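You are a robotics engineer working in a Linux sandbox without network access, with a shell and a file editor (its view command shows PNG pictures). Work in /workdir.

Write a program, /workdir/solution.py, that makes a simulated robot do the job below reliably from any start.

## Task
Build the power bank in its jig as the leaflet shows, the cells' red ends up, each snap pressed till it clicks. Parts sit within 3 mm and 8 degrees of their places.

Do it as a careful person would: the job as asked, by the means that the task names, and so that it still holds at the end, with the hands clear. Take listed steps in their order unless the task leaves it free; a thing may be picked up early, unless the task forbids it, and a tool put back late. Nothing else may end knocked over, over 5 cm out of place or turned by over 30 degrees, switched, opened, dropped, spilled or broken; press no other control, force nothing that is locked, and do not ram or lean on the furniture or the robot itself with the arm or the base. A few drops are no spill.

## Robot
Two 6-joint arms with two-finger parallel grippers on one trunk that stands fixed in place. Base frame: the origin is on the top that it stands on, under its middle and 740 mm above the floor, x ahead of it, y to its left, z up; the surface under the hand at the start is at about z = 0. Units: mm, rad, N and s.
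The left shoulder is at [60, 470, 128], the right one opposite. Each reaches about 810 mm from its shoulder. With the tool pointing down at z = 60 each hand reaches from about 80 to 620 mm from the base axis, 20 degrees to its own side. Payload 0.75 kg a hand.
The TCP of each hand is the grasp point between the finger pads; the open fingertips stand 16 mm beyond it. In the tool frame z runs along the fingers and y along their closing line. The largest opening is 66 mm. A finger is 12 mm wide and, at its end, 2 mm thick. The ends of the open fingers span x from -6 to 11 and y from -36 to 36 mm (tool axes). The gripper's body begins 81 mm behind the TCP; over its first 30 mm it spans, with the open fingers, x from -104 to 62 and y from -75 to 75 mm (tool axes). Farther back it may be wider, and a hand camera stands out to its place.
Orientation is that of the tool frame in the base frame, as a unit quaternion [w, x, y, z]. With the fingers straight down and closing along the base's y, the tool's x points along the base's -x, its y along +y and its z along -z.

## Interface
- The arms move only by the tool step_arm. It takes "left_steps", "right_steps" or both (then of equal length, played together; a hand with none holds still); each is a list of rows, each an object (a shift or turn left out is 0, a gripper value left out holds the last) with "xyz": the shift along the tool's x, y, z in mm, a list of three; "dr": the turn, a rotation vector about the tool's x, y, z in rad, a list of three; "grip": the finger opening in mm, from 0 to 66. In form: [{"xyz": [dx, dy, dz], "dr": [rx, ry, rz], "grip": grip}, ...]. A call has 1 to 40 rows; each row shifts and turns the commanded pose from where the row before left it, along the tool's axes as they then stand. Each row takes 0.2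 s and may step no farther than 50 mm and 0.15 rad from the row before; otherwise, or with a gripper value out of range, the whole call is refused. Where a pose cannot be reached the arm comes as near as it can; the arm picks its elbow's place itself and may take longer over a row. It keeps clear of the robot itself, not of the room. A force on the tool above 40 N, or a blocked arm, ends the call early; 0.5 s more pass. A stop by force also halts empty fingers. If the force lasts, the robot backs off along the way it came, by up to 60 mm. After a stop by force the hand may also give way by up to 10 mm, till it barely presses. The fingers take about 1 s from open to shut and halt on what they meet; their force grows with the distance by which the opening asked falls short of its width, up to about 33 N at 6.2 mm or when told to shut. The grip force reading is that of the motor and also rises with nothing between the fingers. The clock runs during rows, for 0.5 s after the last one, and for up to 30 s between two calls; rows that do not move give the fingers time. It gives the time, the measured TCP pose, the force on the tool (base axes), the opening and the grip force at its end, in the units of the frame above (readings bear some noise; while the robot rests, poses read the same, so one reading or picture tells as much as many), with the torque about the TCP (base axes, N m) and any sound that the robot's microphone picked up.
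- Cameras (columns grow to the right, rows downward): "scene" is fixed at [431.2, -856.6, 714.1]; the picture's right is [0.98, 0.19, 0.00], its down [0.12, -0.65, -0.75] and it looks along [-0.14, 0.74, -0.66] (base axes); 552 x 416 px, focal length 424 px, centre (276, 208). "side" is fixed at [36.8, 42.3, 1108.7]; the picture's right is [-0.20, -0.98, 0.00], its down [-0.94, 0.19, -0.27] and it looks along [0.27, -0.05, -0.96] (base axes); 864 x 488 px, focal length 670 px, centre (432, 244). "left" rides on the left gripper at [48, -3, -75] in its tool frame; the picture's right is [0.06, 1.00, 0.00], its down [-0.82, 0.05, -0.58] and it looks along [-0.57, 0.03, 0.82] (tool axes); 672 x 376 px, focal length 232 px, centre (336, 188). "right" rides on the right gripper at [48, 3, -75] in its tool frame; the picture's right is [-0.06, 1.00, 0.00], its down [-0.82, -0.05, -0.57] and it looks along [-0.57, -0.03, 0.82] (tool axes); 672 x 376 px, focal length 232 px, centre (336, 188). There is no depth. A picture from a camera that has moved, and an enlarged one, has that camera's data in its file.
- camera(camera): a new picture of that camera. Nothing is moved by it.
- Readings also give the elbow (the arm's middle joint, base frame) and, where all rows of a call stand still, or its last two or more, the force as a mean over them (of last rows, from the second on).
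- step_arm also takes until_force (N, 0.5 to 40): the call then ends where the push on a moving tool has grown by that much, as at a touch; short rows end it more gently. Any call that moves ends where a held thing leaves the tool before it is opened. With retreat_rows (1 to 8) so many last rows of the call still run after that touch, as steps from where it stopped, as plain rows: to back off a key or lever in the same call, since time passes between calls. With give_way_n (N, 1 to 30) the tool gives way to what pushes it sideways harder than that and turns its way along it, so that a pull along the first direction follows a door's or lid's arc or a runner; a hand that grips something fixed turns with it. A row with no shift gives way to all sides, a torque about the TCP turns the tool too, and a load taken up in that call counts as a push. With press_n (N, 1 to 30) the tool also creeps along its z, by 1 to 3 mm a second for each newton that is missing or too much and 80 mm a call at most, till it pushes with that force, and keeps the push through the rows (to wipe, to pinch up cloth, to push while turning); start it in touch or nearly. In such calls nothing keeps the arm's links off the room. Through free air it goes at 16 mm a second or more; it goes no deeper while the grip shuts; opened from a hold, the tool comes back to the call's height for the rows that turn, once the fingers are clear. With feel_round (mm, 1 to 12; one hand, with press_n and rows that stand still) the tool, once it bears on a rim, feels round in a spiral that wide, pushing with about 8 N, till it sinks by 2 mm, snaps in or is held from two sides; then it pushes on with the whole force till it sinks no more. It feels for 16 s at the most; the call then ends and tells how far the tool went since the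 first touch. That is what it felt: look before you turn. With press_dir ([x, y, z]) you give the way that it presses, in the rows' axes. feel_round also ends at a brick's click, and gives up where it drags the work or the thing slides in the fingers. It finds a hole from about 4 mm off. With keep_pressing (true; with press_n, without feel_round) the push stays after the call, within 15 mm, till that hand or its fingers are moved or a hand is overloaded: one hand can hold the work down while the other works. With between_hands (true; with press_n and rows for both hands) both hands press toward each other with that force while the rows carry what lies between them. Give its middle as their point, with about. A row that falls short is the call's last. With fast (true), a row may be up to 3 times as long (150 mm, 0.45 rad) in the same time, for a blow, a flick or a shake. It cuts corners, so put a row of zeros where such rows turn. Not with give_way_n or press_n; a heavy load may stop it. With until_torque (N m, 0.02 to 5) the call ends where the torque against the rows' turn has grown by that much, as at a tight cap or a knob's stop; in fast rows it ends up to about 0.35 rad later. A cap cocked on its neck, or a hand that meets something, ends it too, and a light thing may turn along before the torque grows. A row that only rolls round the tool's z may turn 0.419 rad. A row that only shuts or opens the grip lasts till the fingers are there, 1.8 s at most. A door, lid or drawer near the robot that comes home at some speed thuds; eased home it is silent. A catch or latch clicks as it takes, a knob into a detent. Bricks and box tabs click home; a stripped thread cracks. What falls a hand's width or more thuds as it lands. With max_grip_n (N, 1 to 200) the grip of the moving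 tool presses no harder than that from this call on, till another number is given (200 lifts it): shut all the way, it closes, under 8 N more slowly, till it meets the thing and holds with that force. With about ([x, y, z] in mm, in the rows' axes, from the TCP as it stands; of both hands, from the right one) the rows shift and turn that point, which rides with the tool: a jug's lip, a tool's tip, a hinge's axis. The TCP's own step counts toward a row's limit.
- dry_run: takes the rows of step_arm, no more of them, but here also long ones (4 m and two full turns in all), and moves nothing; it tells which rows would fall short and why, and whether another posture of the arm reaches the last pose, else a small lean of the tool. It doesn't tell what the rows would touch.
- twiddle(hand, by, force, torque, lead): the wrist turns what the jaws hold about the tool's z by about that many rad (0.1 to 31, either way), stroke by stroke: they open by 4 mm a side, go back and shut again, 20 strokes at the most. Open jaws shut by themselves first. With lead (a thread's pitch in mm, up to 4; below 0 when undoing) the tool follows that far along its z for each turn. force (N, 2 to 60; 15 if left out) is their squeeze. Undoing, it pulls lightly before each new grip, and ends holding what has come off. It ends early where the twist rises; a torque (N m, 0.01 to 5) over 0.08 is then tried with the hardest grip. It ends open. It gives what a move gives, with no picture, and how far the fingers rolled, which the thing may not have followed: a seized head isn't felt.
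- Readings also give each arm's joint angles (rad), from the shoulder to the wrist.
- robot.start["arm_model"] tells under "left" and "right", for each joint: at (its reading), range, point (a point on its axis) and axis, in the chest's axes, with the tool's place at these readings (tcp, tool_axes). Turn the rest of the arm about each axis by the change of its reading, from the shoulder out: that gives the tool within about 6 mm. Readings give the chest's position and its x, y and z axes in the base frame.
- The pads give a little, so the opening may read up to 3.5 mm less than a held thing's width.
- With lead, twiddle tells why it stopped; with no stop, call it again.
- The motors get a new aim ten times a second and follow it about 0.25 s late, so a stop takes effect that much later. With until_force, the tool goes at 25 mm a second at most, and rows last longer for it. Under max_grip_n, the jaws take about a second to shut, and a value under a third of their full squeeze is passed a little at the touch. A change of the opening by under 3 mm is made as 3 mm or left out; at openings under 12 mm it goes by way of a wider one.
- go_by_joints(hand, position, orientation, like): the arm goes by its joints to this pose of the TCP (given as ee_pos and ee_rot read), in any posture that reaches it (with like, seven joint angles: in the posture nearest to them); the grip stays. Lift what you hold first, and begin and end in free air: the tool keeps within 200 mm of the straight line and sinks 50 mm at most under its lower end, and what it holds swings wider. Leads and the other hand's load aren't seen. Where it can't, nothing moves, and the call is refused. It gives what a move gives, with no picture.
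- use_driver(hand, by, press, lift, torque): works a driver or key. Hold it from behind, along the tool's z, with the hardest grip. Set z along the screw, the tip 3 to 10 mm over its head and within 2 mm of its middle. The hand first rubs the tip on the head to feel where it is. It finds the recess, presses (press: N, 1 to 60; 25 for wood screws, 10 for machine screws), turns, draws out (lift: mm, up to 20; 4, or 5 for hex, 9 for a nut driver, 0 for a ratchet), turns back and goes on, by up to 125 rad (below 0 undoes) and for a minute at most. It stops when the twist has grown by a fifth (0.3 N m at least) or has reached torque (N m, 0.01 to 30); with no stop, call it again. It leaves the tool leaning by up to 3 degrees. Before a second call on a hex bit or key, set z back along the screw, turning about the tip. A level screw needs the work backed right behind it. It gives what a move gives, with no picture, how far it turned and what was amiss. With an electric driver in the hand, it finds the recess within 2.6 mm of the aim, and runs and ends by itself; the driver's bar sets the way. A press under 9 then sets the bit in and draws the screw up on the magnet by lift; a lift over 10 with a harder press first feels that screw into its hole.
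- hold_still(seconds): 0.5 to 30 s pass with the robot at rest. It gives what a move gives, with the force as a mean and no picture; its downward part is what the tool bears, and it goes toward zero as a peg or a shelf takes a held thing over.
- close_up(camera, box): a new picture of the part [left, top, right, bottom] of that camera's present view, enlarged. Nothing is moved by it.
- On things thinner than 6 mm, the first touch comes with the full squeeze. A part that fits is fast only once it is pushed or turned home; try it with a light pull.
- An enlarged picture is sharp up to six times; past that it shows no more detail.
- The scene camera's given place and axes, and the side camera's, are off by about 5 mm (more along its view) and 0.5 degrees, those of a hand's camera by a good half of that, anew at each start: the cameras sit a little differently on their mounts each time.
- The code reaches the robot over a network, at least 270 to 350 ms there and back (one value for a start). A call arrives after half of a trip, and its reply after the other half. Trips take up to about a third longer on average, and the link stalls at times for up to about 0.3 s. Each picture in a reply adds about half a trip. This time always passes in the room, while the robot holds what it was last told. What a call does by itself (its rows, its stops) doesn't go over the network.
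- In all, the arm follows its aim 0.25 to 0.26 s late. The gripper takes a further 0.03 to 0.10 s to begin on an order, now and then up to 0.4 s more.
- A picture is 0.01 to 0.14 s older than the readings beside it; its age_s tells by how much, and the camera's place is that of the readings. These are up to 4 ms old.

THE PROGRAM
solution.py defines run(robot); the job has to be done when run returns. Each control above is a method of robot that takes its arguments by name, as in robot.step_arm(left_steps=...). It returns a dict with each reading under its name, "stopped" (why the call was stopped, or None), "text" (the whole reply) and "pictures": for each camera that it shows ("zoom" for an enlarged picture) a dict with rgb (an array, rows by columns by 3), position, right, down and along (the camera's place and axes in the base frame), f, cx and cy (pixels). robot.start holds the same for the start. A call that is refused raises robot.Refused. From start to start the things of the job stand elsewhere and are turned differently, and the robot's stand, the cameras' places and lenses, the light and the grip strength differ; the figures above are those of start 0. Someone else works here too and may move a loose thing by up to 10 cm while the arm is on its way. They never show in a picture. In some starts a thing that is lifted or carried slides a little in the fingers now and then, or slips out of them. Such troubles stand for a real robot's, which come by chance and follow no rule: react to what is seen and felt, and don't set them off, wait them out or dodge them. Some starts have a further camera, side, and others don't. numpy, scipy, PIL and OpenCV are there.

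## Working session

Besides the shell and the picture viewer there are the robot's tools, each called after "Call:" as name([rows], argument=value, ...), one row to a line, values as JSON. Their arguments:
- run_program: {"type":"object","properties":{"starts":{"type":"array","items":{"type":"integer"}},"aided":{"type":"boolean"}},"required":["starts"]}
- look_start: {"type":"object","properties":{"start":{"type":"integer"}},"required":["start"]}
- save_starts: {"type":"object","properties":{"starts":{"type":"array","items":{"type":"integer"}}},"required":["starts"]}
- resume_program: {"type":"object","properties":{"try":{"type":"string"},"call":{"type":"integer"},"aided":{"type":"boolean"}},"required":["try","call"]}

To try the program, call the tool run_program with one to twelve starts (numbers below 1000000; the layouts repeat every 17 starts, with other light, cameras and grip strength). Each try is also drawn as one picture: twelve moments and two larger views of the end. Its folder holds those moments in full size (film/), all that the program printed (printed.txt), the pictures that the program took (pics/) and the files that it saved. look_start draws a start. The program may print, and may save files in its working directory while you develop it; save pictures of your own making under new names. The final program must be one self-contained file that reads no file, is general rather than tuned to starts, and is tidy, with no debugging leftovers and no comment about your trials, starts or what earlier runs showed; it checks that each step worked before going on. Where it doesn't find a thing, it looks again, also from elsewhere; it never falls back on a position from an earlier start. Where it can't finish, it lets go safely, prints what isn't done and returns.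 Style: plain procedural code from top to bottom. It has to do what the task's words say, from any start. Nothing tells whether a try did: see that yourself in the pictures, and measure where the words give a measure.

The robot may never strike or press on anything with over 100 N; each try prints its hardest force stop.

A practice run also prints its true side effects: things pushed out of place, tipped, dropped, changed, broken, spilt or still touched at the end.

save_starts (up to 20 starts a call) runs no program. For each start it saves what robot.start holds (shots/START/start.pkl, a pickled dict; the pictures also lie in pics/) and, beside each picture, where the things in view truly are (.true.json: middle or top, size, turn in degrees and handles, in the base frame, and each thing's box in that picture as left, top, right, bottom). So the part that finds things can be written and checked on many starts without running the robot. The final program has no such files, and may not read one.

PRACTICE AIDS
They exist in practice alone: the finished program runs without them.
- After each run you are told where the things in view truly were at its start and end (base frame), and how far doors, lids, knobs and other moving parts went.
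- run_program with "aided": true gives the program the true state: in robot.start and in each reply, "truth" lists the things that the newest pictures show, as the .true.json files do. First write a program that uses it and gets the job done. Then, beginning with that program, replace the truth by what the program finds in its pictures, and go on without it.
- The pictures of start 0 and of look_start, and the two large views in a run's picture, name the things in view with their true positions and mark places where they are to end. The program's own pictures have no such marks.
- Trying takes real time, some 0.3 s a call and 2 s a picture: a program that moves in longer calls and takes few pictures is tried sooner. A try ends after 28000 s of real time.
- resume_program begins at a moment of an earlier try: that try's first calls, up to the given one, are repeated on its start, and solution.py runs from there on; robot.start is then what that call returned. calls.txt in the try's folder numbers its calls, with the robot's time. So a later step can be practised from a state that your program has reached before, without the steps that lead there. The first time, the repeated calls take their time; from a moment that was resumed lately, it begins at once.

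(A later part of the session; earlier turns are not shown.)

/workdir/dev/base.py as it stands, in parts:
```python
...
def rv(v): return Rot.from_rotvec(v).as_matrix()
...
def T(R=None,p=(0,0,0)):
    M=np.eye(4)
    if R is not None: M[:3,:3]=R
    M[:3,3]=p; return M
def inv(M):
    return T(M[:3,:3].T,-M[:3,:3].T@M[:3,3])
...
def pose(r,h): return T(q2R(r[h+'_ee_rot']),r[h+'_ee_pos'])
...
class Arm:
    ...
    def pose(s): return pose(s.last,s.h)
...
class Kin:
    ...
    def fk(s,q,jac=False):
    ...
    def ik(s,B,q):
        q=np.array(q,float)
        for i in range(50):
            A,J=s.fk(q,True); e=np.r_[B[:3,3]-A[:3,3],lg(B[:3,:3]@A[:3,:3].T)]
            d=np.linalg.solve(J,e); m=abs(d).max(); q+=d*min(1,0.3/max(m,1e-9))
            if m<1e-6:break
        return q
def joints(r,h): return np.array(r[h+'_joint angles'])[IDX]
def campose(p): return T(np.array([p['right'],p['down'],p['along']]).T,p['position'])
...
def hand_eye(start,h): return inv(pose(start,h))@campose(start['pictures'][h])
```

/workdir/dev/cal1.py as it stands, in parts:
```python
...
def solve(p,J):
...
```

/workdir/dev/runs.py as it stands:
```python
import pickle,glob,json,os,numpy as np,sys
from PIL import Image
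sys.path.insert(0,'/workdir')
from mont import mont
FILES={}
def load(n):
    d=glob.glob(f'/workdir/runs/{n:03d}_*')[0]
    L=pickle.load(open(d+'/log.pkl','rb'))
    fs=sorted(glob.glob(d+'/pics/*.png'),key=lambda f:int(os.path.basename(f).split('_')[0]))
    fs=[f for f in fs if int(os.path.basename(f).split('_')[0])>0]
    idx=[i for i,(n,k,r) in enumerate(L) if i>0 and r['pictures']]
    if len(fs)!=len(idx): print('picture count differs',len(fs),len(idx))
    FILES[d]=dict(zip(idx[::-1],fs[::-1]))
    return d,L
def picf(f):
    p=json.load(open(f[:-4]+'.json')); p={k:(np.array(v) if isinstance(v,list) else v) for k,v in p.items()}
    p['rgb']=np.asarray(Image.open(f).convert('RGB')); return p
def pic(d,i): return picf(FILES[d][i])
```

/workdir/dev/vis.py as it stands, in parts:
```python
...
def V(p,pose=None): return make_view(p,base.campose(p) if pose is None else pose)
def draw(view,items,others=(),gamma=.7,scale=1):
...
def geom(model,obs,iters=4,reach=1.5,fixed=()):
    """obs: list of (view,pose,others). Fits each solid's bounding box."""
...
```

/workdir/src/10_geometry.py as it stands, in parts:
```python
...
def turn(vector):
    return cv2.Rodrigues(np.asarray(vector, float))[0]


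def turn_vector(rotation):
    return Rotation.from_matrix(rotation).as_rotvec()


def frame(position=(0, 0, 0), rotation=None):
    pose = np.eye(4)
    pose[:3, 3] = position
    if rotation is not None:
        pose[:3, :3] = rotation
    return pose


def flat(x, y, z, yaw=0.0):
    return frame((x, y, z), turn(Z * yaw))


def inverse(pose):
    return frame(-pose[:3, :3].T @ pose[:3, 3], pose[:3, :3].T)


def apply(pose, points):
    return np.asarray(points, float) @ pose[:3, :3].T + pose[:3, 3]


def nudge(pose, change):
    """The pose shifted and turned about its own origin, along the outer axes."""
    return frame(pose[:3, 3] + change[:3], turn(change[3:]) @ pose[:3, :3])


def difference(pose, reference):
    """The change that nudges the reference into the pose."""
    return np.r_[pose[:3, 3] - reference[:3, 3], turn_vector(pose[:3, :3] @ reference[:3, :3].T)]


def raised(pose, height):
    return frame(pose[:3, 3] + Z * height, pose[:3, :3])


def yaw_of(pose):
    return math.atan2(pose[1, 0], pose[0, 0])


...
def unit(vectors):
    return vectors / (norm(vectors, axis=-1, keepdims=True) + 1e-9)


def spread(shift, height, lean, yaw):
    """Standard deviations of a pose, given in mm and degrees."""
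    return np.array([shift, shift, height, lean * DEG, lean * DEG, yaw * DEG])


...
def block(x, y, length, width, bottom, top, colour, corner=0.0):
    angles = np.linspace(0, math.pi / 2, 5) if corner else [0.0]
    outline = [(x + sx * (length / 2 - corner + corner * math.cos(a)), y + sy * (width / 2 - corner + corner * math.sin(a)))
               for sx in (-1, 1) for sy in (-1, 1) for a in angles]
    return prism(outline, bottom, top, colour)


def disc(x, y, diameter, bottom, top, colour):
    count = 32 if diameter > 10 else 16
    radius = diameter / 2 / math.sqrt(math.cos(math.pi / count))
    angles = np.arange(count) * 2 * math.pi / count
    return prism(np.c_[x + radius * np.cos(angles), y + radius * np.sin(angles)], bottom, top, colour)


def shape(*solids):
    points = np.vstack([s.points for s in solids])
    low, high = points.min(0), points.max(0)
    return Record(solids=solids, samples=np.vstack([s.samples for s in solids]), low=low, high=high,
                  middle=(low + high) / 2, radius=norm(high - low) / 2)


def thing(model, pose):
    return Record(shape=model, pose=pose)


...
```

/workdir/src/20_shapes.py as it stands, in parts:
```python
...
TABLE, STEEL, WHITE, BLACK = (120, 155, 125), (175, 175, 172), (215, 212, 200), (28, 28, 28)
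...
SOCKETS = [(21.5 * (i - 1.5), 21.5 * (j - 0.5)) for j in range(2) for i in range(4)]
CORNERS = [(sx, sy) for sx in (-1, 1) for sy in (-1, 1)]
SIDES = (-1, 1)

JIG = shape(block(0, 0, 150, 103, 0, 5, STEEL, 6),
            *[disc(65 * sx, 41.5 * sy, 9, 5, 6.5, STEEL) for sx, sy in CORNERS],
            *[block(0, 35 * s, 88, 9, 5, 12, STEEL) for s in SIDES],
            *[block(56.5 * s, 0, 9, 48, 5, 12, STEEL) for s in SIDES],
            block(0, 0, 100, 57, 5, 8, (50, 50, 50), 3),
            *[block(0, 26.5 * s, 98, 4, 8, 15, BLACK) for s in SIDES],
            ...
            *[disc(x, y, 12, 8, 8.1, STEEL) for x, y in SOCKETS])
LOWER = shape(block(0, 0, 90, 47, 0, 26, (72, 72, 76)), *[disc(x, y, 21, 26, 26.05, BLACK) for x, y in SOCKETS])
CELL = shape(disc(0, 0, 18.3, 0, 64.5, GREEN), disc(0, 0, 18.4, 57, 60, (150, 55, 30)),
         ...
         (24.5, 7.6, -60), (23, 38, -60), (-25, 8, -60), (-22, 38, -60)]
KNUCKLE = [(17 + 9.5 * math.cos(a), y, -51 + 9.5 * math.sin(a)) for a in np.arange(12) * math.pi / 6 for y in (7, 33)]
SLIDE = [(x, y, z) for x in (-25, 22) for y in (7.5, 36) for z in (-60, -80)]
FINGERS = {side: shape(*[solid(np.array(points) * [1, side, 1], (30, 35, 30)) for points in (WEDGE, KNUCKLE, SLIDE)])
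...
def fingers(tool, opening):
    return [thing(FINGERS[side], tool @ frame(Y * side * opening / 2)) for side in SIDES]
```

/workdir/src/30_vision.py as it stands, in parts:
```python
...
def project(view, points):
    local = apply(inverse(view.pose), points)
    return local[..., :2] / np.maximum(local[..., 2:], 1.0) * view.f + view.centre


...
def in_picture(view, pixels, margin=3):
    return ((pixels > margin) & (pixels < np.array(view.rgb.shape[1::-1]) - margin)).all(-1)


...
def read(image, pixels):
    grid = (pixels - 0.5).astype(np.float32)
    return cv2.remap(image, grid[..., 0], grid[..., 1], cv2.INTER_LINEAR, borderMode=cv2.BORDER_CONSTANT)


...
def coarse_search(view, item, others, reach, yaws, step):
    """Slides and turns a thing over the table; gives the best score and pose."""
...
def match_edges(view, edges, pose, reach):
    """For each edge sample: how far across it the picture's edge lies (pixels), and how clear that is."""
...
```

View /workdir/view/a.png

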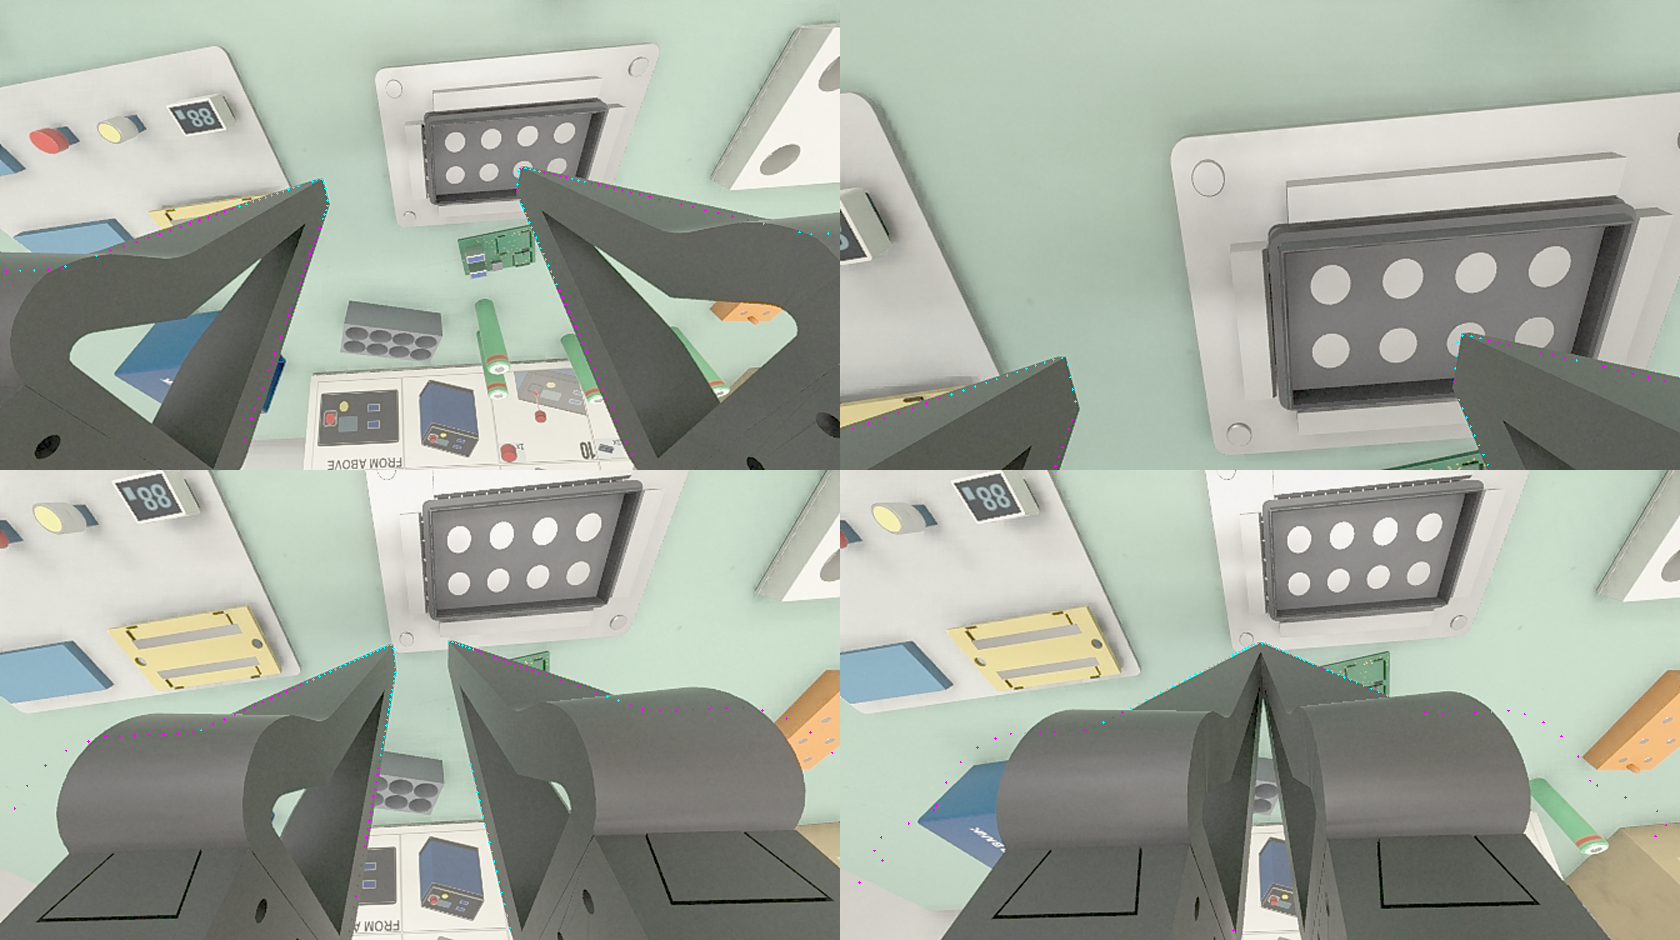

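```bash
cd /workdir; cat > dev/t2.py <<'E'
exec(open('/workdir/dev/vis.py').read())
obs=[];HEs={'left':[],'right':[]}
S=[pickle.load(open(f'shots/{s}/start.pkl','rb')) for s in range(17)]
for h in HEs:
    a=np.array([np.r_[base.hand_eye(s,h)[:3,3],turn_vector(base.hand_eye(s,h)[:3,:3])] for s in S]); print(h,a.mean(0)[:3],a.mean(0)[3:]/DEG,a.std(0)[:3],a.std(0)[3:]/DEG); HEs[h]=frame(a.mean(0)[:3],turn(a.mean(0)[3:]))
for s in range(17):
    for h in HEs: obs.append((V(S[s]['pictures'][h],HEs[h]),66,2*s+(h=='right')))
fs=sorted(glob.glob('runs/004_start4/pics/1*.png'))
for k,o in ((1,66),(2,18),(3,18),(4,0)): obs.append((V(picf(fs[k]),HEs['right']),o,9))
x=np.r_[9.4,1.5,16.3, 9.3,16.3, .6,14.8, 23,38, -25,8, np.zeros(34*6)]
def lines(x,o,side,m):
    A=x[:3];B=np.r_[x[3],0,x[4]];C=np.r_[x[5],0,x[6]];A2=np.r_[x[7:9],-60];C2=np.r_[x[9:11],-60]
    out=[]
    for a,b,t0,t1,n,sg in ((A,A2,.01,.35,14,1),(B,C,.15,.85,5,-1),(C,C2,.02,.5 if o>5 else 0,14,-1)):
        if o<5 and sg<0: continue
        t=np.linspace(t0,t1,n)[:,None]; P=((a+(b-a)*t)+[0,o/2,0])*[1,side,1]; out.append((P,np.tile((b-a)*[1,side,1]*sg*side,(n,1))))
    P=np.vstack([p for p,_ in out]);Tn=np.vstack([t for _,t in out]); M=nudge(np.eye(4),m)
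    return apply(M,P),Tn
for it,reach in enumerate((9,6,4,2.5,2.5)):
    M=[]
    for v,o,k in obs:
        for side in SIDES:
            P,Tn=lines(x,o,side,x[11+6*k:17+6*k]); u=project(v,P); al=unit(project(v,P+Tn*.01)-u); ac=al[:,::-1]*[1,-1]
            e=Record(points=P,across=ac,hue=np.tile(-unit(np.ones(3)),(len(P),1)))
            off,cl=match_edges(v,e,np.eye(4),reach*v.f/232); e.hue=-e.hue; off2,cl2=match_edges(v,e,np.eye(4),reach*v.f/232)
            if cl2.sum()>cl.sum(): off,cl=off2,cl2
            M.append((v,o,k,side,u+ac*off[:,None],ac,cl*(cl>.3)*in_picture(v,u)))
    def res(x):
        r=[((project(v,lines(x,o,side,x[11+6*k:17+6*k])[0])-u)*ac).sum(1)*w/.15 for v,o,k,side,u,ac,w in M]
        return np.concatenate(r+[(x[11:].reshape(-1,6)/spread(2,2,.3,.3)).ravel()])
    sp=np.zeros((len(res(x)),len(x)),bool); sp[:,:11]=1; i=0
    for v,o,k,side,u,ac,w in M: sp[i:i+len(u),11+6*k:17+6*k]=1; i+=len(u)
    sp[i:,11:]=np.eye(204,dtype=bool)
    r=least_squares(res,x,jac_sparsity=sp,loss='soft_l1',x_scale='jac',max_nfev=25); x=r.x; print(x[:11],np.median(abs(r.fun))*.15)
m=x[11:].reshape(-1,6); print(m.mean(0)[:3],m.std(0)[:3],m.std(0)[3:]/DEG, abs(m).max(0)[:3], m[9])
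E
python3 dev/t2.py
```

```text
left [ 47.71  -2.63 -75.66] [-28.09 -26.46  83.63] [0.45 0.42 0.16] [0.05 0.08 0.06]
right [ 47.67   3.38 -75.26] [-26.83 -28.56  90.19] [0.83 0.62 0.14] [0.05 0.08 0.06]
[  9.34   1.26  16.1   13.71  15.63  -0.01  15.17  23.3   38.63 -26.92   7.64] 0.1491974082096709
[  9.27   1.03  16.41   4.33  14.58  -0.11  14.93  24.14  36.87 -28.66   8.23] 0.0814306920950793
[ -0.95 -23.69  68.44   0.58  14.49   0.03  14.11  24.17  36.87 -28.75   8.39] 0.07602057488963486
[  1.9   -9.12  46.52   5.11  18.18  -0.35  14.56  27.18  29.3  -29.24   8.47] 0.013787587023061324
[ -1.36  -6.41  54.22  17.92  22.63  -0.17  15.37  30.09  17.76 -28.77   8.26] 0.033043883876859706
[ 0.    0.49 -0.44] [1.48 1.32 3.17] [0.56 0.57 1.57] [3.5  2.26 7.98] [-0.33  1.18  0.31  0.    0.01 -0.  ]
```

```bash
cd /workdir; sed -i 's|return np.concatenate(r+\[(x\[11:\].reshape(-1,6)/spread(2,2,.3,.3)).ravel()\])|return np.concatenate(r+[(x[11:].reshape(-1,6)/spread(2,2,.2,.2)).ravel(),np.array([x[2]-x[4],x[0]-x[3]-.1,x[1]-1.5,x[3]-x[5]-8.7,x[4]-x[6]-1.5])/.01])|; s|sp\[i:,11:\]=np.eye(204,dtype=bool)|sp[i:i+204,11:]=np.eye(204,dtype=bool)|' dev/t2.py; python3 dev/t2.py
```

```text
left [ 47.71  -2.63 -75.66] [-28.09 -26.46  83.63] [0.45 0.42 0.16] [0.05 0.08 0.06]
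right [ 47.67   3.38 -75.26] [-26.83 -28.56  90.19] [0.83 0.62 0.14] [0.05 0.08 0.06]
[  9.34   1.49  16.25   9.24  16.25   0.23  14.77  23.27  38.58 -26.87   7.47] 0.18941340716409025
[  9.46   1.5   15.83   9.35  15.83  -0.19  15.13  24.33  36.99 -28.99   8.36] 0.08735408484522943
[  9.48   1.5   15.56   9.36  15.56  -0.18  15.11  24.46  36.22 -28.95   8.29] 0.08579766722218828
[  9.49   1.5   15.39   9.37  15.39  -0.23  14.99  24.38  36.07 -28.81   8.22] 0.0720239089048203
[  9.49   1.5   15.33   9.37  15.33  -0.25  14.94  24.32  36.08 -28.82   8.23] 0.0709084530938391
[ 0.    0.46 -1.08] [1.54 1.28 3.49] [0.71 1.29 0.71] [3.45 2.38 8.15] [-0.23  1.18  0.36  0.    0.   -0.  ]
```

```bash
cd /workdir; sed -i 's|spread(2,2,.2,.2)|spread(3,4,2,2)|; s|,x\[3\]-x\[5\]-8.7,x\[4\]-x\[6\]-1.5\])/.01|,*(x[11:].reshape(-1,6).mean(0)*[1,1,1,100,100,100])])/.001|; s|sp\[i:i+204,11:\]=np.eye(204,dtype=bool)|sp[i:i+204,11:]=np.eye(204,dtype=bool); sp[-6:,11:]=np.tile(np.eye(6,dtype=bool),34)|; s|jac_sparsity=sp,||; s|max_nfev=25|max_nfev=10|' dev/t2.py; echo "print(np.c_[m[:,:3],m[:,3:]/DEG][:12])" >> dev/t2.py; time python3 dev/t2.py
```

```text
left [ 47.71  -2.63 -75.66] [-28.09 -26.46  83.63] [0.45 0.42 0.16] [0.05 0.08 0.06]
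right [ 47.67   3.38 -75.26] [-26.83 -28.56  90.19] [0.83 0.62 0.14] [0.05 0.08 0.06]
[  9.39   1.5   16.3    9.29  16.3   -0.13  14.57  22.92  37.25 -26.77   7.7 ] 0.4156229957550127
[  9.39   1.5   16.3    9.3   16.3   -0.16  14.74  23.07  37.73 -26.91   7.62] 0.28662435798161684
[  9.39   1.5   16.3    9.25  16.3   -0.16  14.74  23.08  37.74 -26.92   7.61] 0.22677695578842882
[  9.39   1.5   16.3    9.31  16.3   -0.16  14.74  23.08  37.74 -26.92   7.61] 0.15082359492310976
[  9.39   1.5   16.3    9.28  16.3   -0.16  14.74  23.08  37.75 -26.92   7.61] 0.15097627381491927
[-0.22  0.34 -0.  ] [1.14 1.22 0.81] [0.14 0.1  0.26] [2.73 3.79 1.69] [-0.28  1.27 -0.52  0.   -0.01 -0.01]
[[ 0.54  0.59  1.23 -0.14 -0.03 -0.02]
 [ 0.8   0.17  1.69 -0.06  0.08 -0.02]
 [-1.99 -0.13 -0.01  0.03  0.09  0.12]
 [ 1.06 -0.33  0.6  -0.01 -0.04  0.25]
 [ 1.75 -3.79  1.33  0.29  0.14 -0.34]
 [-1.1   0.47 -0.97  0.02  0.03 -0.04]
 [-1.69 -0.09  0.93 -0.04 -0.04  0.26]
 [-1.49  1.44 -1.17  0.05  0.02 -0.19]
 [-1.04  0.59  0.29  0.03 -0.01 -0.46]
 [-0.28  1.27 -0.52  0.07 -0.47 -0.53]
 [ 0.19  1.23  1.01 -0.11 -0.02 -0.04]
 [ 1.57 -0.12  0.33  0.12  0.05 -0.08]]
real	0m26.589s
user	0m29.485s
sys	0m0.580s
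```

```bash
cd /workdir; python3 - <<'E'
s=open('dev/t2.py').read()
a=s.index('    def res(x):'); 
s=s[:a]+'''    for gn in range(4):
        N=len(x);H=np.zeros((N,N));g=np.zeros(N);al=[]
        for v,o,k,side,u,ac,w in M:
            f=lambda x:((project(v,lines(x,o,side,x[11+6*k:17+6*k])[0])-u)*ac).sum(1)
            r=f(x); ii=list(range(11))+list(range(11+6*k,17+6*k)); J=np.array([(f(x+1e-5*np.eye(N)[i])-r)/1e-5 for i in ii]).T
            ww=w/(1+(r/(reach*.15))**2)/.15**2; H[np.ix_(ii,ii)]+=J.T@(J*ww[:,None]); g[ii]-=J.T@(ww*r); al+=list(abs(r[w>0]))
        pr=np.tile(1/spread(3,4,2,2)**2,34); H[11:,11:]+=np.diag(pr); g[11:]-=pr*x[11:]
        for row,val in (({2:1,4:-1},0),({0:1,3:-1},.1),({1:1},1.5)):
            c=np.zeros(N)
            for i,t in row.items(): c[i]=t
            H+=np.outer(c,c)*1e6; g+=c*(val-c@x)*1e6
        x=x+np.linalg.solve(H+1e-6*np.eye(N),g)
    print(x[:11],np.median(al))
m=x[11:].reshape(-1,6); print(m.mean(0)[:3],m.mean(0)[3:]/DEG,m.std(0)[:3],m.std(0)[3:]/DEG)
print(np.c_[m[:,:3],m[:,3:]/DEG][:12])
'''
open('dev/t2.py','w').write(s)
E
python3 dev/t2.py
```

```text
left [ 47.71  -2.63 -75.66] [-28.09 -26.46  83.63] [0.45 0.42 0.16] [0.05 0.08 0.06]
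right [ 47.67   3.38 -75.26] [-26.83 -28.56  90.19] [0.83 0.62 0.14] [0.05 0.08 0.06]
[  9.49   1.5   16.85   9.39  16.85  -0.2   16.84  25.62  35.   -29.65   8.83] 0.2293369869508724
[  9.66   1.5   13.93   9.56  13.93  -0.09  14.08  23.76  35.79 -28.87   8.18] 0.13269834154693677
[  9.69   1.5   13.96   9.59  13.96  -0.09  14.09  23.65  36.27 -28.76   8.17] 0.11591428304251855
[  9.63   1.5   13.69   9.53  13.69  -0.19  13.78  24.    36.14 -28.11   8.07] 0.09387480580542384
[  9.64   1.5   13.63   9.54  13.63  -0.17  13.72  23.92  36.31 -28.09   8.07] 0.09300040402869356
[-0.01  0.28  0.14] [-0.09 -0.2  -0.36] [1.52 1.39 3.67] [0.71 1.32 0.97]
[[-0.52  1.41  4.69  0.36  0.24 -0.19]
 [ 0.11  0.5   6.1  -0.4  -0.   -0.46]
 [-2.04 -0.18  1.58 -0.19  0.15 -0.03]
 [ 3.35  0.39  6.76 -0.   -0.32  0.29]
 [ 1.14 -3.89  0.9  -0.63  0.   -2.35]
 [-0.36  0.87 -1.73 -0.18  0.24 -0.07]
 [-2.16 -0.02  3.62  0.36 -0.35  0.39]
 [-1.35  1.37 -0.53 -0.06  0.06 -0.3 ]
 [-1.48  1.03  3.05  0.41 -0.05 -0.33]
 [-0.32  1.18  1.87  0.04  0.12 -0.13]
 [-0.28  1.7   3.81  0.14 -0.15  0.14]
 [ 2.77 -1.15 -2.94 -0.72  0.77 -1.13]]
```

```bash
cd /workdir; python3 - <<'E'
s=open('src/20_shapes.py').read()
a=s.index('JIG = shape');b=s.index('LOWER = shape')
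s=s[:a]+'''JIG = shape(block(0, 0, 149.6, 103.8, 0, 6, STEEL, 6),
            *[disc(65 * sx, 42.1 * sy, 8.8, 6, 8.5, STEEL) for sx, sy in CORNERS],
            *[block(0, 34.7 * s, 88, 9.2, 6, 14.5, STEEL) for s in SIDES],
            *[block(56.2 * s, 0, 9.2, 48, 6, 14.5, STEEL) for s in SIDES],
            block(0, 0, 99.6, 56.6, 6, 10, (50, 50, 50), 3),
            *[block(0, 26.6 * s, 96, 3.4, 10, 16, BLACK) for s in SIDES],
            *[block(48.1 * s, 0, 3.4, 53, 10, 16, BLACK) for s in SIDES],
            *[block(0, 25.3 * s, 94.6, 1.2, 16, 21, BLACK) for s in SIDES],
            *[block(46.8 * s, 0, 1.2, 51.6, 16, 21, BLACK) for s in SIDES],
            *[disc(x, y, 12, 10, 10.1, STEEL) for x, y in SOCKETS])
'''+s[b:]
a=s.index('WEDGE =');b=s.index('KNUCKLE =')
s=s[:a]+'''WEDGE = [(9.5, 0, 16), (9.6, 1.5, 16), (-0.2, 0, 16), (-0.2, 1.5, 16),
         (24.5, 7.6, -57.6), (24, 36.2, -57.6), (-28.1, 8.1, -57.6), (-24, 36.2, -57.6)]
'''+s[b:]
s=s.replace('for y in (7, 33)]','for y in (7, 29)]').replace('17 + 9.5 * math.cos(a), y, -51 + 9.5 * math.sin(a)','16 + 10.5 * math.cos(a), y, -49 + 10.5 * math.sin(a)').replace('for y in (7.5, 36) for z in (-60, -80)','for y in (7.5, 33) for z in (-57.6, -80)')
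open('src/20_shapes.py','w').write(s)
E
cat > dev/t3.py <<'E'
exec(open('/workdir/dev/vis.py').read())
d,L=load(6); J0,data=pickle.load(open('dev/cal6.pkl','rb')); J=flat(J0[0,3],J0[1,3],0,yaw_of(J0))
st=L[0][2]; K={h:base.Kin(st,h) for h in('left','right')}
def HE(r,i,h): return inverse(base.pose(L[i-1][2],h))@base.campose(r['pictures']['zoom'])
cal=[(i,r['tag'][1]) for i,(n,k,r) in enumerate(L) if n=='close_up' and r['tag'][0]=='cal']
for h in K:
    a=np.array([np.r_[HE(L[i][2],i,h)[:3,3],turn_vector(HE(L[i][2],i,h)[:3,:3])/DEG] for i,hh in cal if hh==h]); print(h,a.mean(0),a.std(0))
def model(x,h,P,C,q):
    q=K[h].ik(P,q); return K[h].fk(q+x[:6])@inverse(P)@C@frame(x[6:9],turn(x[9:12]))
obs=[(h,i,Ct@frame(),C,P,q) for h,i,Ct,C,P,q in data]; obs=[(h,i,raised(Ct,2.1),C,P,q) for h,i,Ct,C,P,q in obs]
def solve(obs,x0):
    def res(x):
        Jx=nudge(J,np.r_[x[24:26],0,0,0,x[26]]); r=[]
        for h,i,Ct,C,P,q in obs:
            Cm=model(x[12*(h=='right'):][:12],h,P,C,q); r.append(difference(inverse(Cm)@Jx,inverse(Ct)@J)/np.r_[.5,.5,.5,[.2*DEG]*3])
        return np.r_[np.concatenate(r),x/np.r_[np.tile([.05]*6+[2,2,3]+[.3*DEG]*3,2),10,10,.05]]
    r=least_squares(res,x0,loss='soft_l1',x_scale='jac'); return r.x,r.fun[:6*len(obs)].reshape(-1,6)
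x,r=solve(obs,np.zeros(27)); 
new=[]
for i,h in cal:
    P=base.pose(L[i-1][2],h); p=pic(d,i); C=base.campose(p); q=base.joints(L[i-1][2],h); Jx=nudge(J,np.r_[x[24:26],0,0,0,x[26]])
    Cm=model(x[12*(h=='right'):][:12],h,P,C,q); v=V(p,Cm); F=fingers(Cm@inverse(C)@P,66)
    s,ps=coarse_search(v,thing(JIG,Jx),F,6,[0],1.0)
    f=fit([v],thing(JIG,ps),F,spread(5,5,2,2),2.0)
    if f.quality>.55 and f.support>60: new.append((h,i,J@inverse(f.pose)@Cm,C,P,q))
    else: print('bad',i,s,f.quality,f.support)
x,r=solve(new,x); print(len(new)); print(x[:6]/DEG,x[6:9],x[9:12]/DEG); print(x[12:18]/DEG,x[18:21],x[21:24]/DEG,x[24:]); r=r*[.5,.5,.5,.2,.2,.2]; print(r.std(0)); 
for o,e in list(zip(new,r))[::3]: print(o[0][0],o[1],e,o[5])
pickle.dump((J,new,x),open('dev/cal6b.pkl','wb'))
E
python3 dev/t3.py
```

```text
left [ 47.78  -2.8  -75.65 -28.06 -26.47  83.61] [0.37 0.42 0.15 0.08 0.07 0.04]
right [ 47.81   2.32 -75.22 -26.91 -28.59  90.18] [0.42 0.49 0.41 0.07 0.08 0.04]
bad 72 0.0 0.0 0.0
bad 140 0.5976096822360578 0.5477120387794863 80.19166209490795
58
[ 1.38  0.6  -0.66 -2.75 -1.73  0.94] [-1.42  0.6  -1.64] [0.04 0.25 0.18]
[ 0.34  0.55 -0.76 -1.65 -0.57  2.  ] [-0.56  0.57  0.22] [0.02 0.07 0.08] [ 4.28  5.32 -0.  ]
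[0.33 0.31 0.38 0.25 0.19 0.09]
r 70 [ 0.63 -0.2   0.3   0.05  0.09 -0.16] [ 1.21  0.18  1.69  0.02  0.93 -0.19]
r 78 [-0.55  1.33 -2.15  0.5   0.49  0.13] [ 1.32  0.47  1.13 -0.16  1.64  2.52]
r 84 [ 0.03 -0.28 -0.04 -0.19 -0.27 -0.13] [ 1.28  0.37  1.21 -0.04  1.51  2.78]
r 90 [-0.13  0.52  0.12  0.08  0.07 -0.01] [ 1.32  0.43  1.09 -0.09  1.55  1.11]
r 96 [-0.1  -0.54  0.44 -0.87  0.31  0.16] [ 1.31  0.56  0.91 -0.13  1.83  3.06]
r 102 [ 0.84  0.18 -0.03 -0.06 -0.11  0.08] [ 1.35  0.66  0.62 -0.02  1.75  2.36]
r 108 [-0.22  0.06  0.26 -0.12 -0.25  0.11] [ 1.37  0.88  0.27 -0.12  2.04  2.97]
r 114 [-0.44  0.1  -0.18  0.22 -0.18 -0.01] [1.31 0.9  0.25 0.   2.06 2.42]
r 120 [-0.16  0.12  0.05 -0.06 -0.25  0.07] [ 1.31  0.9   0.24 -0.01  2.06  2.41]
r 126 [ 0.65 -0.21  0.06  0.22  0.14  0.08] [1.3  0.78 0.51 0.28 1.65 1.8 ]
l 134 [-0.34 -0.18  0.27  0.06  0.02 -0.02] [ 1.1   0.56  0.91 -0.05  1.8  -0.34]
l 142 [ 0.15  0.03 -0.18  0.1  -0.04 -0.07] [ 1.11  0.49  1.2  -0.03  1.46  2.39]
l 148 [-0.28  0.38 -0.11 -0.06  0.06  0.01] [ 1.18  0.73  0.79 -0.24  1.76  2.08]
l 154 [ 0.05 -0.22  0.12  0.1   0.13  0.11] [ 1.1   0.5   1.11  0.03  1.47 -0.54]
l 160 [ 0.03  0.02  0.12  0.17  0.02 -0.  ] [ 1.15  0.65  0.92 -0.06  1.64  2.13]
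l 166 [-0.48  0.01  0.6  -0.02 -0.14 -0.07] [ 1.07  0.45  1.24 -0.07  1.54 -0.75]
l 172 [ 0.11  0.18  0.19 -0.03  0.14  0.02] [ 1.13  0.64  0.81 -0.01  1.7  -0.27]
l 178 [-0.34  0.14 -0.03  0.29 -0.01 -0.04] [1.1  0.63 0.93 0.12 1.57 1.98]
l 184 [ 0.11 -0.08 -0.19  0.12  0.16  0.06] [1.06 0.44 1.34 0.11 1.33 1.99]
l 190 [ 0.16 -0.03  0.01 -0.27 -0.18 -0.14] [ 1.11  0.67  0.79 -0.02  1.87 -3.06]
```

```bash
cd /workdir
python3 -c "
import sys; sys.path.insert(0,'dev')
from base import *
np.set_printoptions(precision=1,suppress=True,linewidth=200)
for run,h in (('005','right'),('006','right'),('006','left')):
  L=pickle.load(open(f'runs/{run}_start4/log.pkl','rb'))
  K=Kin(L[0][2],h); cmd=pose(L[0][2],h); O=[];TT=[];DQ=[];Q=[]; qp=joints(L[0][2],h)
  for i,(n,k,r) in enumerate(L):
    for row in k.get(h+'_steps',[]): cmd=cmd@T(rv(row.get('dr',[0,0,0])),row.get('xyz',[0,0,0]))
    if h+'_steps' in k:
        P=pose(r,h);q=K.ik(P,joints(r,h));qc=K.ik(cmd,q); J=K.fk(q,True)[1]
        O.append(qc-q); TT.append(-J.T@np.r_[np.array(r[h+'_force'])/1000,r[h+'_wrist_torque']]); DQ.append(q-qp); qp=q; Q.append(q)
  O=np.array(O);TT=np.array(TT);DQ=np.array(DQ)
  for j in range(6):
    a=np.polyfit(O[:,j],TT[:,j],1); up=DQ[:,j]>.02; dn=DQ[:,j]<-.02
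    print(run,h,j,'kp %.1f zero %.1f mrad  res %.3f Nm'%(a[0],-a[1]/a[0]*1000,np.std(TT[:,j]-np.polyval(a,O[:,j]))),'up',np.percentile(O[up,j],[10,50,90])*1000 if up.any() else '','down',np.percentile(O[dn,j],[10,50,90])*1000 if dn.any() else '')
"
```

```text
005 right 0 kp 43.1 zero -1.0 mrad  res 0.229 Nm up  down 
005 right 1 kp -18.7 zero -17.8 mrad  res 1.162 Nm up  down 
005 right 2 kp 249.1 zero 2.3 mrad  res 1.526 Nm up [3.7 6.6 9.5] down 
005 right 3 kp 0.4 zero -71.3 mrad  res 0.097 Nm up  down 
005 right 4 kp -234.9 zero -2.1 mrad  res 1.191 Nm up  down [-6.2 -5.6 -5. ]
005 right 5 kp 4.6 zero 0.1 mrad  res 0.023 Nm up  down 
006 right 0 kp 0.1 zero 800.0 mrad  res 0.306 Nm up [-140.9 -104.     4.5] down [-137.5  -35.3  305.7]
006 right 1 kp -0.4 zero -190.3 mrad  res 0.704 Nm up [-124.2  165.7  449.3] down [  8.4 180.  294.5]
006 right 2 kp 0.7 zero -525.9 mrad  res 1.977 Nm up [-577.6 -195.2   99.4] down [-794.3 -240.   370.2]
006 right 3 kp 0.1 zero 70.1 mrad  res 0.113 Nm up [-220.3  -47.    42.1] down [ 3.7 33.4 58.9]
006 right 4 kp -1.4 zero 231.1 mrad  res 1.351 Nm up [-134.2  137.8  367.7] down [-92.  129.5 335.2]
006 right 5 kp -0.0 zero -10856.2 mrad  res 0.028 Nm up [-763.2   67.5  363.6] down [-2214.4    77.1   487.3]
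006 left 0 kp 16.3 zero -3.1 mrad  res 0.316 Nm up [-2.3  0.1  4.1] down [-4.6 -2.2 -0.5]
006 left 1 kp -1.8 zero -194.9 mrad  res 0.761 Nm up [-7.8  0.6  8. ] down [-39.4 -30.6  -1.7]
006 left 2 kp 3.7 zero 58.1 mrad  res 2.096 Nm up [-3.2  6.3  9.9] down [-14.2  -4.1   5.4]
006 left 3 kp -0.1 zero -169.1 mrad  res 0.098 Nm up [ 2.1  8.2 10.7] down [ 1.8  6.5 10.4]
006 left 4 kp -5.5 zero -5.3 mrad  res 1.583 Nm up [-2.1  4.5 16. ] down [-6.  -2.6  3. ]
006 left 5 kp 0.0 zero -16.3 mrad  res 0.025 Nm up [-6.2  0.8  7.3] down [-12.5  -5.1  -1.1]
```

```bash
cd /workdir; python3 -c "
import sys; sys.path.insert(0,'dev')
from base import *
np.set_printoptions(precision=2,suppress=True,linewidth=200)
run,h='005','right'
L=pickle.load(open(f'runs/{run}_start4/log.pkl','rb'))
K=Kin(L[0][2],h); cmd=pose(L[0][2],h); O=[];TF=[];TM=[];W=[]
for i,(n,k,r) in enumerate(L):
    for row in k.get(h+'_steps',[]): cmd=cmd@T(rv(row.get('dr',[0,0,0])),row.get('xyz',[0,0,0]))
    if h+'_steps' in k:
        P=pose(r,h);q=K.ik(P,joints(r,h));qc=K.ik(cmd,q); J=K.fk(q,True)[1]
        O.append(qc-q); TF.append(J[:3].T@np.array(r[h+'_force'])/1000); TM.append(J[3:].T@r[h+'_wrist_torque']); W.append(np.r_[r[h+'_force'],r[h+'_wrist_torque']])
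        if i%9==0: print(O[-1]*1000,W[-1],TF[-1]+TM[-1])
L=pickle.load(open(f'runs/006_start4/log.pkl','rb'))
import re
ex=set()
for n,k,r in L:
    for l in r['text'].split('\n'):
        if not re.match('(left|right|chest|t:|[0-9.]+ times)',l): ex.add(l[:250])
print(list(ex)[:8]); print(set(k for n,_,r in L for k in r))
"
```

```text
[ -3.16 -13.62  -0.87   1.94  -2.49  -3.13] [-1.9  -4.   -3.6   0.22 -0.11  0.  ] [-0.07  1.55  1.69 -0.02  0.63  0.  ]
[  1.66 -17.66  14.09   2.82 -10.72   3.72] [ 5.8   9.8   3.   -0.19  0.07  0.02] [-0.34 -1.16 -2.91 -0.17 -2.06 -0.02]
[  1.89 -27.37  10.77   1.67  -9.35   5.89] [ 5.6  10.4   1.8  -0.12  0.05 -0.01] [-0.23 -0.66 -2.8  -0.1  -2.22  0.01]
[ -5.81 -21.02   0.46   3.2   -4.53  -3.83] [ 2.7   5.6  -0.6  -0.09  0.05  0.02] [ 0.02  0.48 -0.99  0.   -1.14 -0.02]
[-0.96  4.62 -0.63  2.7  -0.42 -0.9 ] [-4.5  -7.7  -2.8   0.17 -0.16 -0.01] [0.3  1.01 2.33 0.06 1.56 0.01]
[ -1.37   1.45  17.81   2.74 -11.23   2.76] [-0.7   0.1   1.5   0.01 -0.04  0.  ] [ 0.35 -0.82 -0.44  0.1   0.01 -0.  ]
[ -1.13 -25.     5.16   0.89  -4.3   -1.13] [ 5.9  12.9   1.9  -0.24  0.06 -0.03] [ 0.22 -0.58 -3.2   0.04 -2.58  0.03]
[ -2.54 -25.87   4.3    1.02  -2.57  -4.57] [ 5.3  12.    1.3  -0.21  0.07 -0.03] [ 0.33 -0.31 -2.93  0.11 -2.39  0.03]
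[ 0.8  11.57 -1.45  1.76 -0.28  2.82] [ -5.2  -11.2   -2.9    0.17  -0.12   0.03] [-0.17  0.94  3.06 -0.11  2.26 -0.03]
[  1.05  12.98 -11.89  -0.02   7.85   3.06] [-5.7  -9.8  -3.9   0.24 -0.14  0.03] [ 0.39  1.35  3.02  0.12  1.99 -0.03]
[-0.17  8.87  4.12  1.78 -3.16  1.88] [ 1.8   2.7   2.9  -0.22  0.12  0.01] [-0.2  -1.14 -1.23 -0.07 -0.4  -0.01]
[ 0.35  5.7  11.55 -0.01 -8.31  2.35] [ 1.8   3.1   3.9  -0.23  0.12  0.04] [-0.07 -1.67 -1.62 -0.04 -0.46 -0.04]
[-0.26  3.89 -3.33  0.89  2.12  1.74] [-3.4  -7.4  -3.9   0.22 -0.07 -0.01] [-0.15  1.63  2.58 -0.02  1.4   0.01]
[-0.17 16.14  3.02  1.79 -4.85  1.59] [ 0.9   2.4   2.8  -0.19  0.1   0.05] [ 0.19 -1.27 -1.23  0.05 -0.3  -0.05]
[]
{'2.24 times; it has an f, cx and cy of its own', '2.63 times; it has an f, cx and cy of its own', '2.08 times; it has an f, cx and cy of its own', '2.89 times; it has an f, cx and cy of its own', '2.51 times; it has an f, cx and cy of its own', '3.69 times; it has an f, cx and cy of its own', '2.44 times; it has an f, cx and cy of its own', '2.22 times; it has an f, cx and cy of its own', '2.29 times; it has an f, cx and cy of its own', '4.09 times; it has an f, cx and cy of its own', 'right_joint angles', 'left hand out of reach, approached as far as the arm can', '2.40 times; it has an f, cx and cy of its own', '3.13 times; it has an f, cx and cy of its own', '2.70 times; it has an f, cx and cy of its own', 'left_opening', '4.98 times; it has an f, cx and cy of its own', "right joints allow a turn about the tool's z of", 'left_mean force', '5.97 times; it has an f, cx and cy of its own', '3.58 times; it has an f, cx and cy of its own', 'right_mean force', 'wall', '1.50 times; it has an f, cx and cy of its own', '3.26 times; it has an f, cx and cy of its own', 'right_force', 'right_ee_pos',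 "left joints allow a turn about the tool's z of", '2.47 times; it has an f, cx and cy of its own', 'left_joint angles', '4.99 times; it has an f, cx and cy of its own', '2.61 times; it has an f, cx and cy of its own', '2.31 times; it has an f, cx and cy of its own', '1.87 times; it has an f, cx and cy of its own', '2.75 times; it has an f, cx and cy of its own', '2.07 times; it has an f, cx and cy of its own', '3.19 times; it has an f, cx and cy of its own', '3.36 times; it has an f, cx and cy of its own', 'pictures', '3.00 times; it has an f, cx and cy of its own', '2.39 times; it has an f, cx and cy of its own', '2.65 times; it has an f, cx and cy of its own', '1.92 times; it has an f, cx and cy of its own', 'tag', 'left_wrist_torque', '4.48 times; it has an f, cx and cy of its own', '2.95 times; it has an f, cx and cy of its own', '2.43 times; it has an f, cx and cy of its own', '2.26 times; it has an f, cx and cy of its own', 'right_gripper_force', 'chest axes', '2.45 times; it has an f, cx and cy of its own', '2.74 times; it has an f, cx and cy of its own', 'text', '3.41 times; it has an f, cx and cy of its own', 'right hand out of reach, approached as far as the arm can', '2.49 times; it has an f, cx and cy of its own', '2.67 times; it has an f, cx and cy of its own', '3.25 times; it has an f, cx and cy of its own', '2.41 times; it has an f, cx and cy of its own', '3.30 times; it has an f, cx and cy of its own', '3.82 times; it has an f, cx and cy of its own', '1.86 times; it has an f, cx and cy of its own', '1.79 times; it has an f, cx and cy of its own', '2.09 times; it has an f, cx and cy of its own', 'stopped', '2.58 times; it has an f, cx and cy of its own', '4.04 times; it has an f, cx and cy of its own', 'left_force', '2.98 times; it has an f, cx and cy of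 its own', '2.71 times; it has an f, cx and cy of its own', 't', 'truth', '6.00 times; it has an f, cx and cy of its own', 'right_elbow', '2.96 times; it has an f, cx and cy of its own', 'right_wrist_torque', 'right_ee_rot', '2.28 times; it has an f, cx and cy of its own', '2.52 times; it has an f, cx and cy of its own', '2.59 times; it has an f, cx and cy of its own', '3.80 times; it has an f, cx and cy of its own', '3.27 times; it has an f, cx and cy of its own', '3.31 times; it has an f, cx and cy of its own', 'chest position', 'left_ee_rot', '2.34 times; it has an f, cx and cy of its own', '3.01 times; it has an f, cx and cy of its own', 'left_ee_pos', '5.95 times; it has an f, cx and cy of its own', 'arm_model', '3.51 times; it has an f, cx and cy of its own', 'right_opening', '2.85 times; it has an f, cx and cy of its own', 'left_elbow', 'left_gripper_force'}
```

```bash
cd /workdir; python3 -c "
import sys; sys.path.insert(0,'dev')
from base import *
np.set_printoptions(precision=2,suppress=True,linewidth=200)
L=pickle.load(open(f'runs/005_start4/log.pkl','rb'))
Q=np.array([joints(r,'right') for n,k,r in L if 'right_ee_pos' in r])
print(np.unique(Q[:,1]*1000)[:40]); print([r['right_ee_pos'] for n,k,r in L[83:100]])
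L=pickle.load(open(f'runs/006_start4/log.pkl','rb'))
for h in ('left','right'):
  K=Kin(L[0][2],h);A=[];B=[]
  for i,(n,k,r) in enumerate(L):
    if n=='close_up' and k['camera']==h:
        F=K.fk(joints(L[i-1][2],h)); P=pose(L[i-1][2],h); C=campose(r['pictures']['zoom'])
        A.append((inv(F)@C)[:3,3]); B.append((inv(F)@P)[:3,3]); 
  print(np.mean(A,0),np.std(A,0),np.mean(B,0),np.std(B,0))
"
```

```text
[565. 567. 569. 571. 572. 574. 576. 578. 579. 581. 585. 586. 588. 590. 592. 593. 595. 597. 599. 600. 602. 604. 606. 607. 609. 611. 613. 627.]
[[290.1, -11.1, 155.6], [290.5, -11.0, 156.0], [290.2, -11.2, 157.0], [290.1, -11.2, 157.1], [289.9, -10.8, 159.5], [289.9, -10.8, 159.7], [290.1, -11.0, 160.5], [290.0, -11.2, 161.1], [290.0, -11.0, 161.8], [290.1, -10.9, 163.4], [290.1, -10.8, 163.6], [290.2, -10.7, 163.6], [290.2, -10.1, 163.4], [290.5, -10.3, 162.6], [290.2, -10.2, 161.4], [290.3, -10.3, 160.3], [290.2, -10.2, 158.8]]
[ 47.71  -2.82 -75.58] [0.28 0.49 0.31] [-0.07  0.01  0.08] [0.26 0.29 0.28]
[ 48.06   2.73 -75.25] [0.47 0.68 0.46] [0.1  0.02 0.  ] [0.24 0.3  0.33]
```

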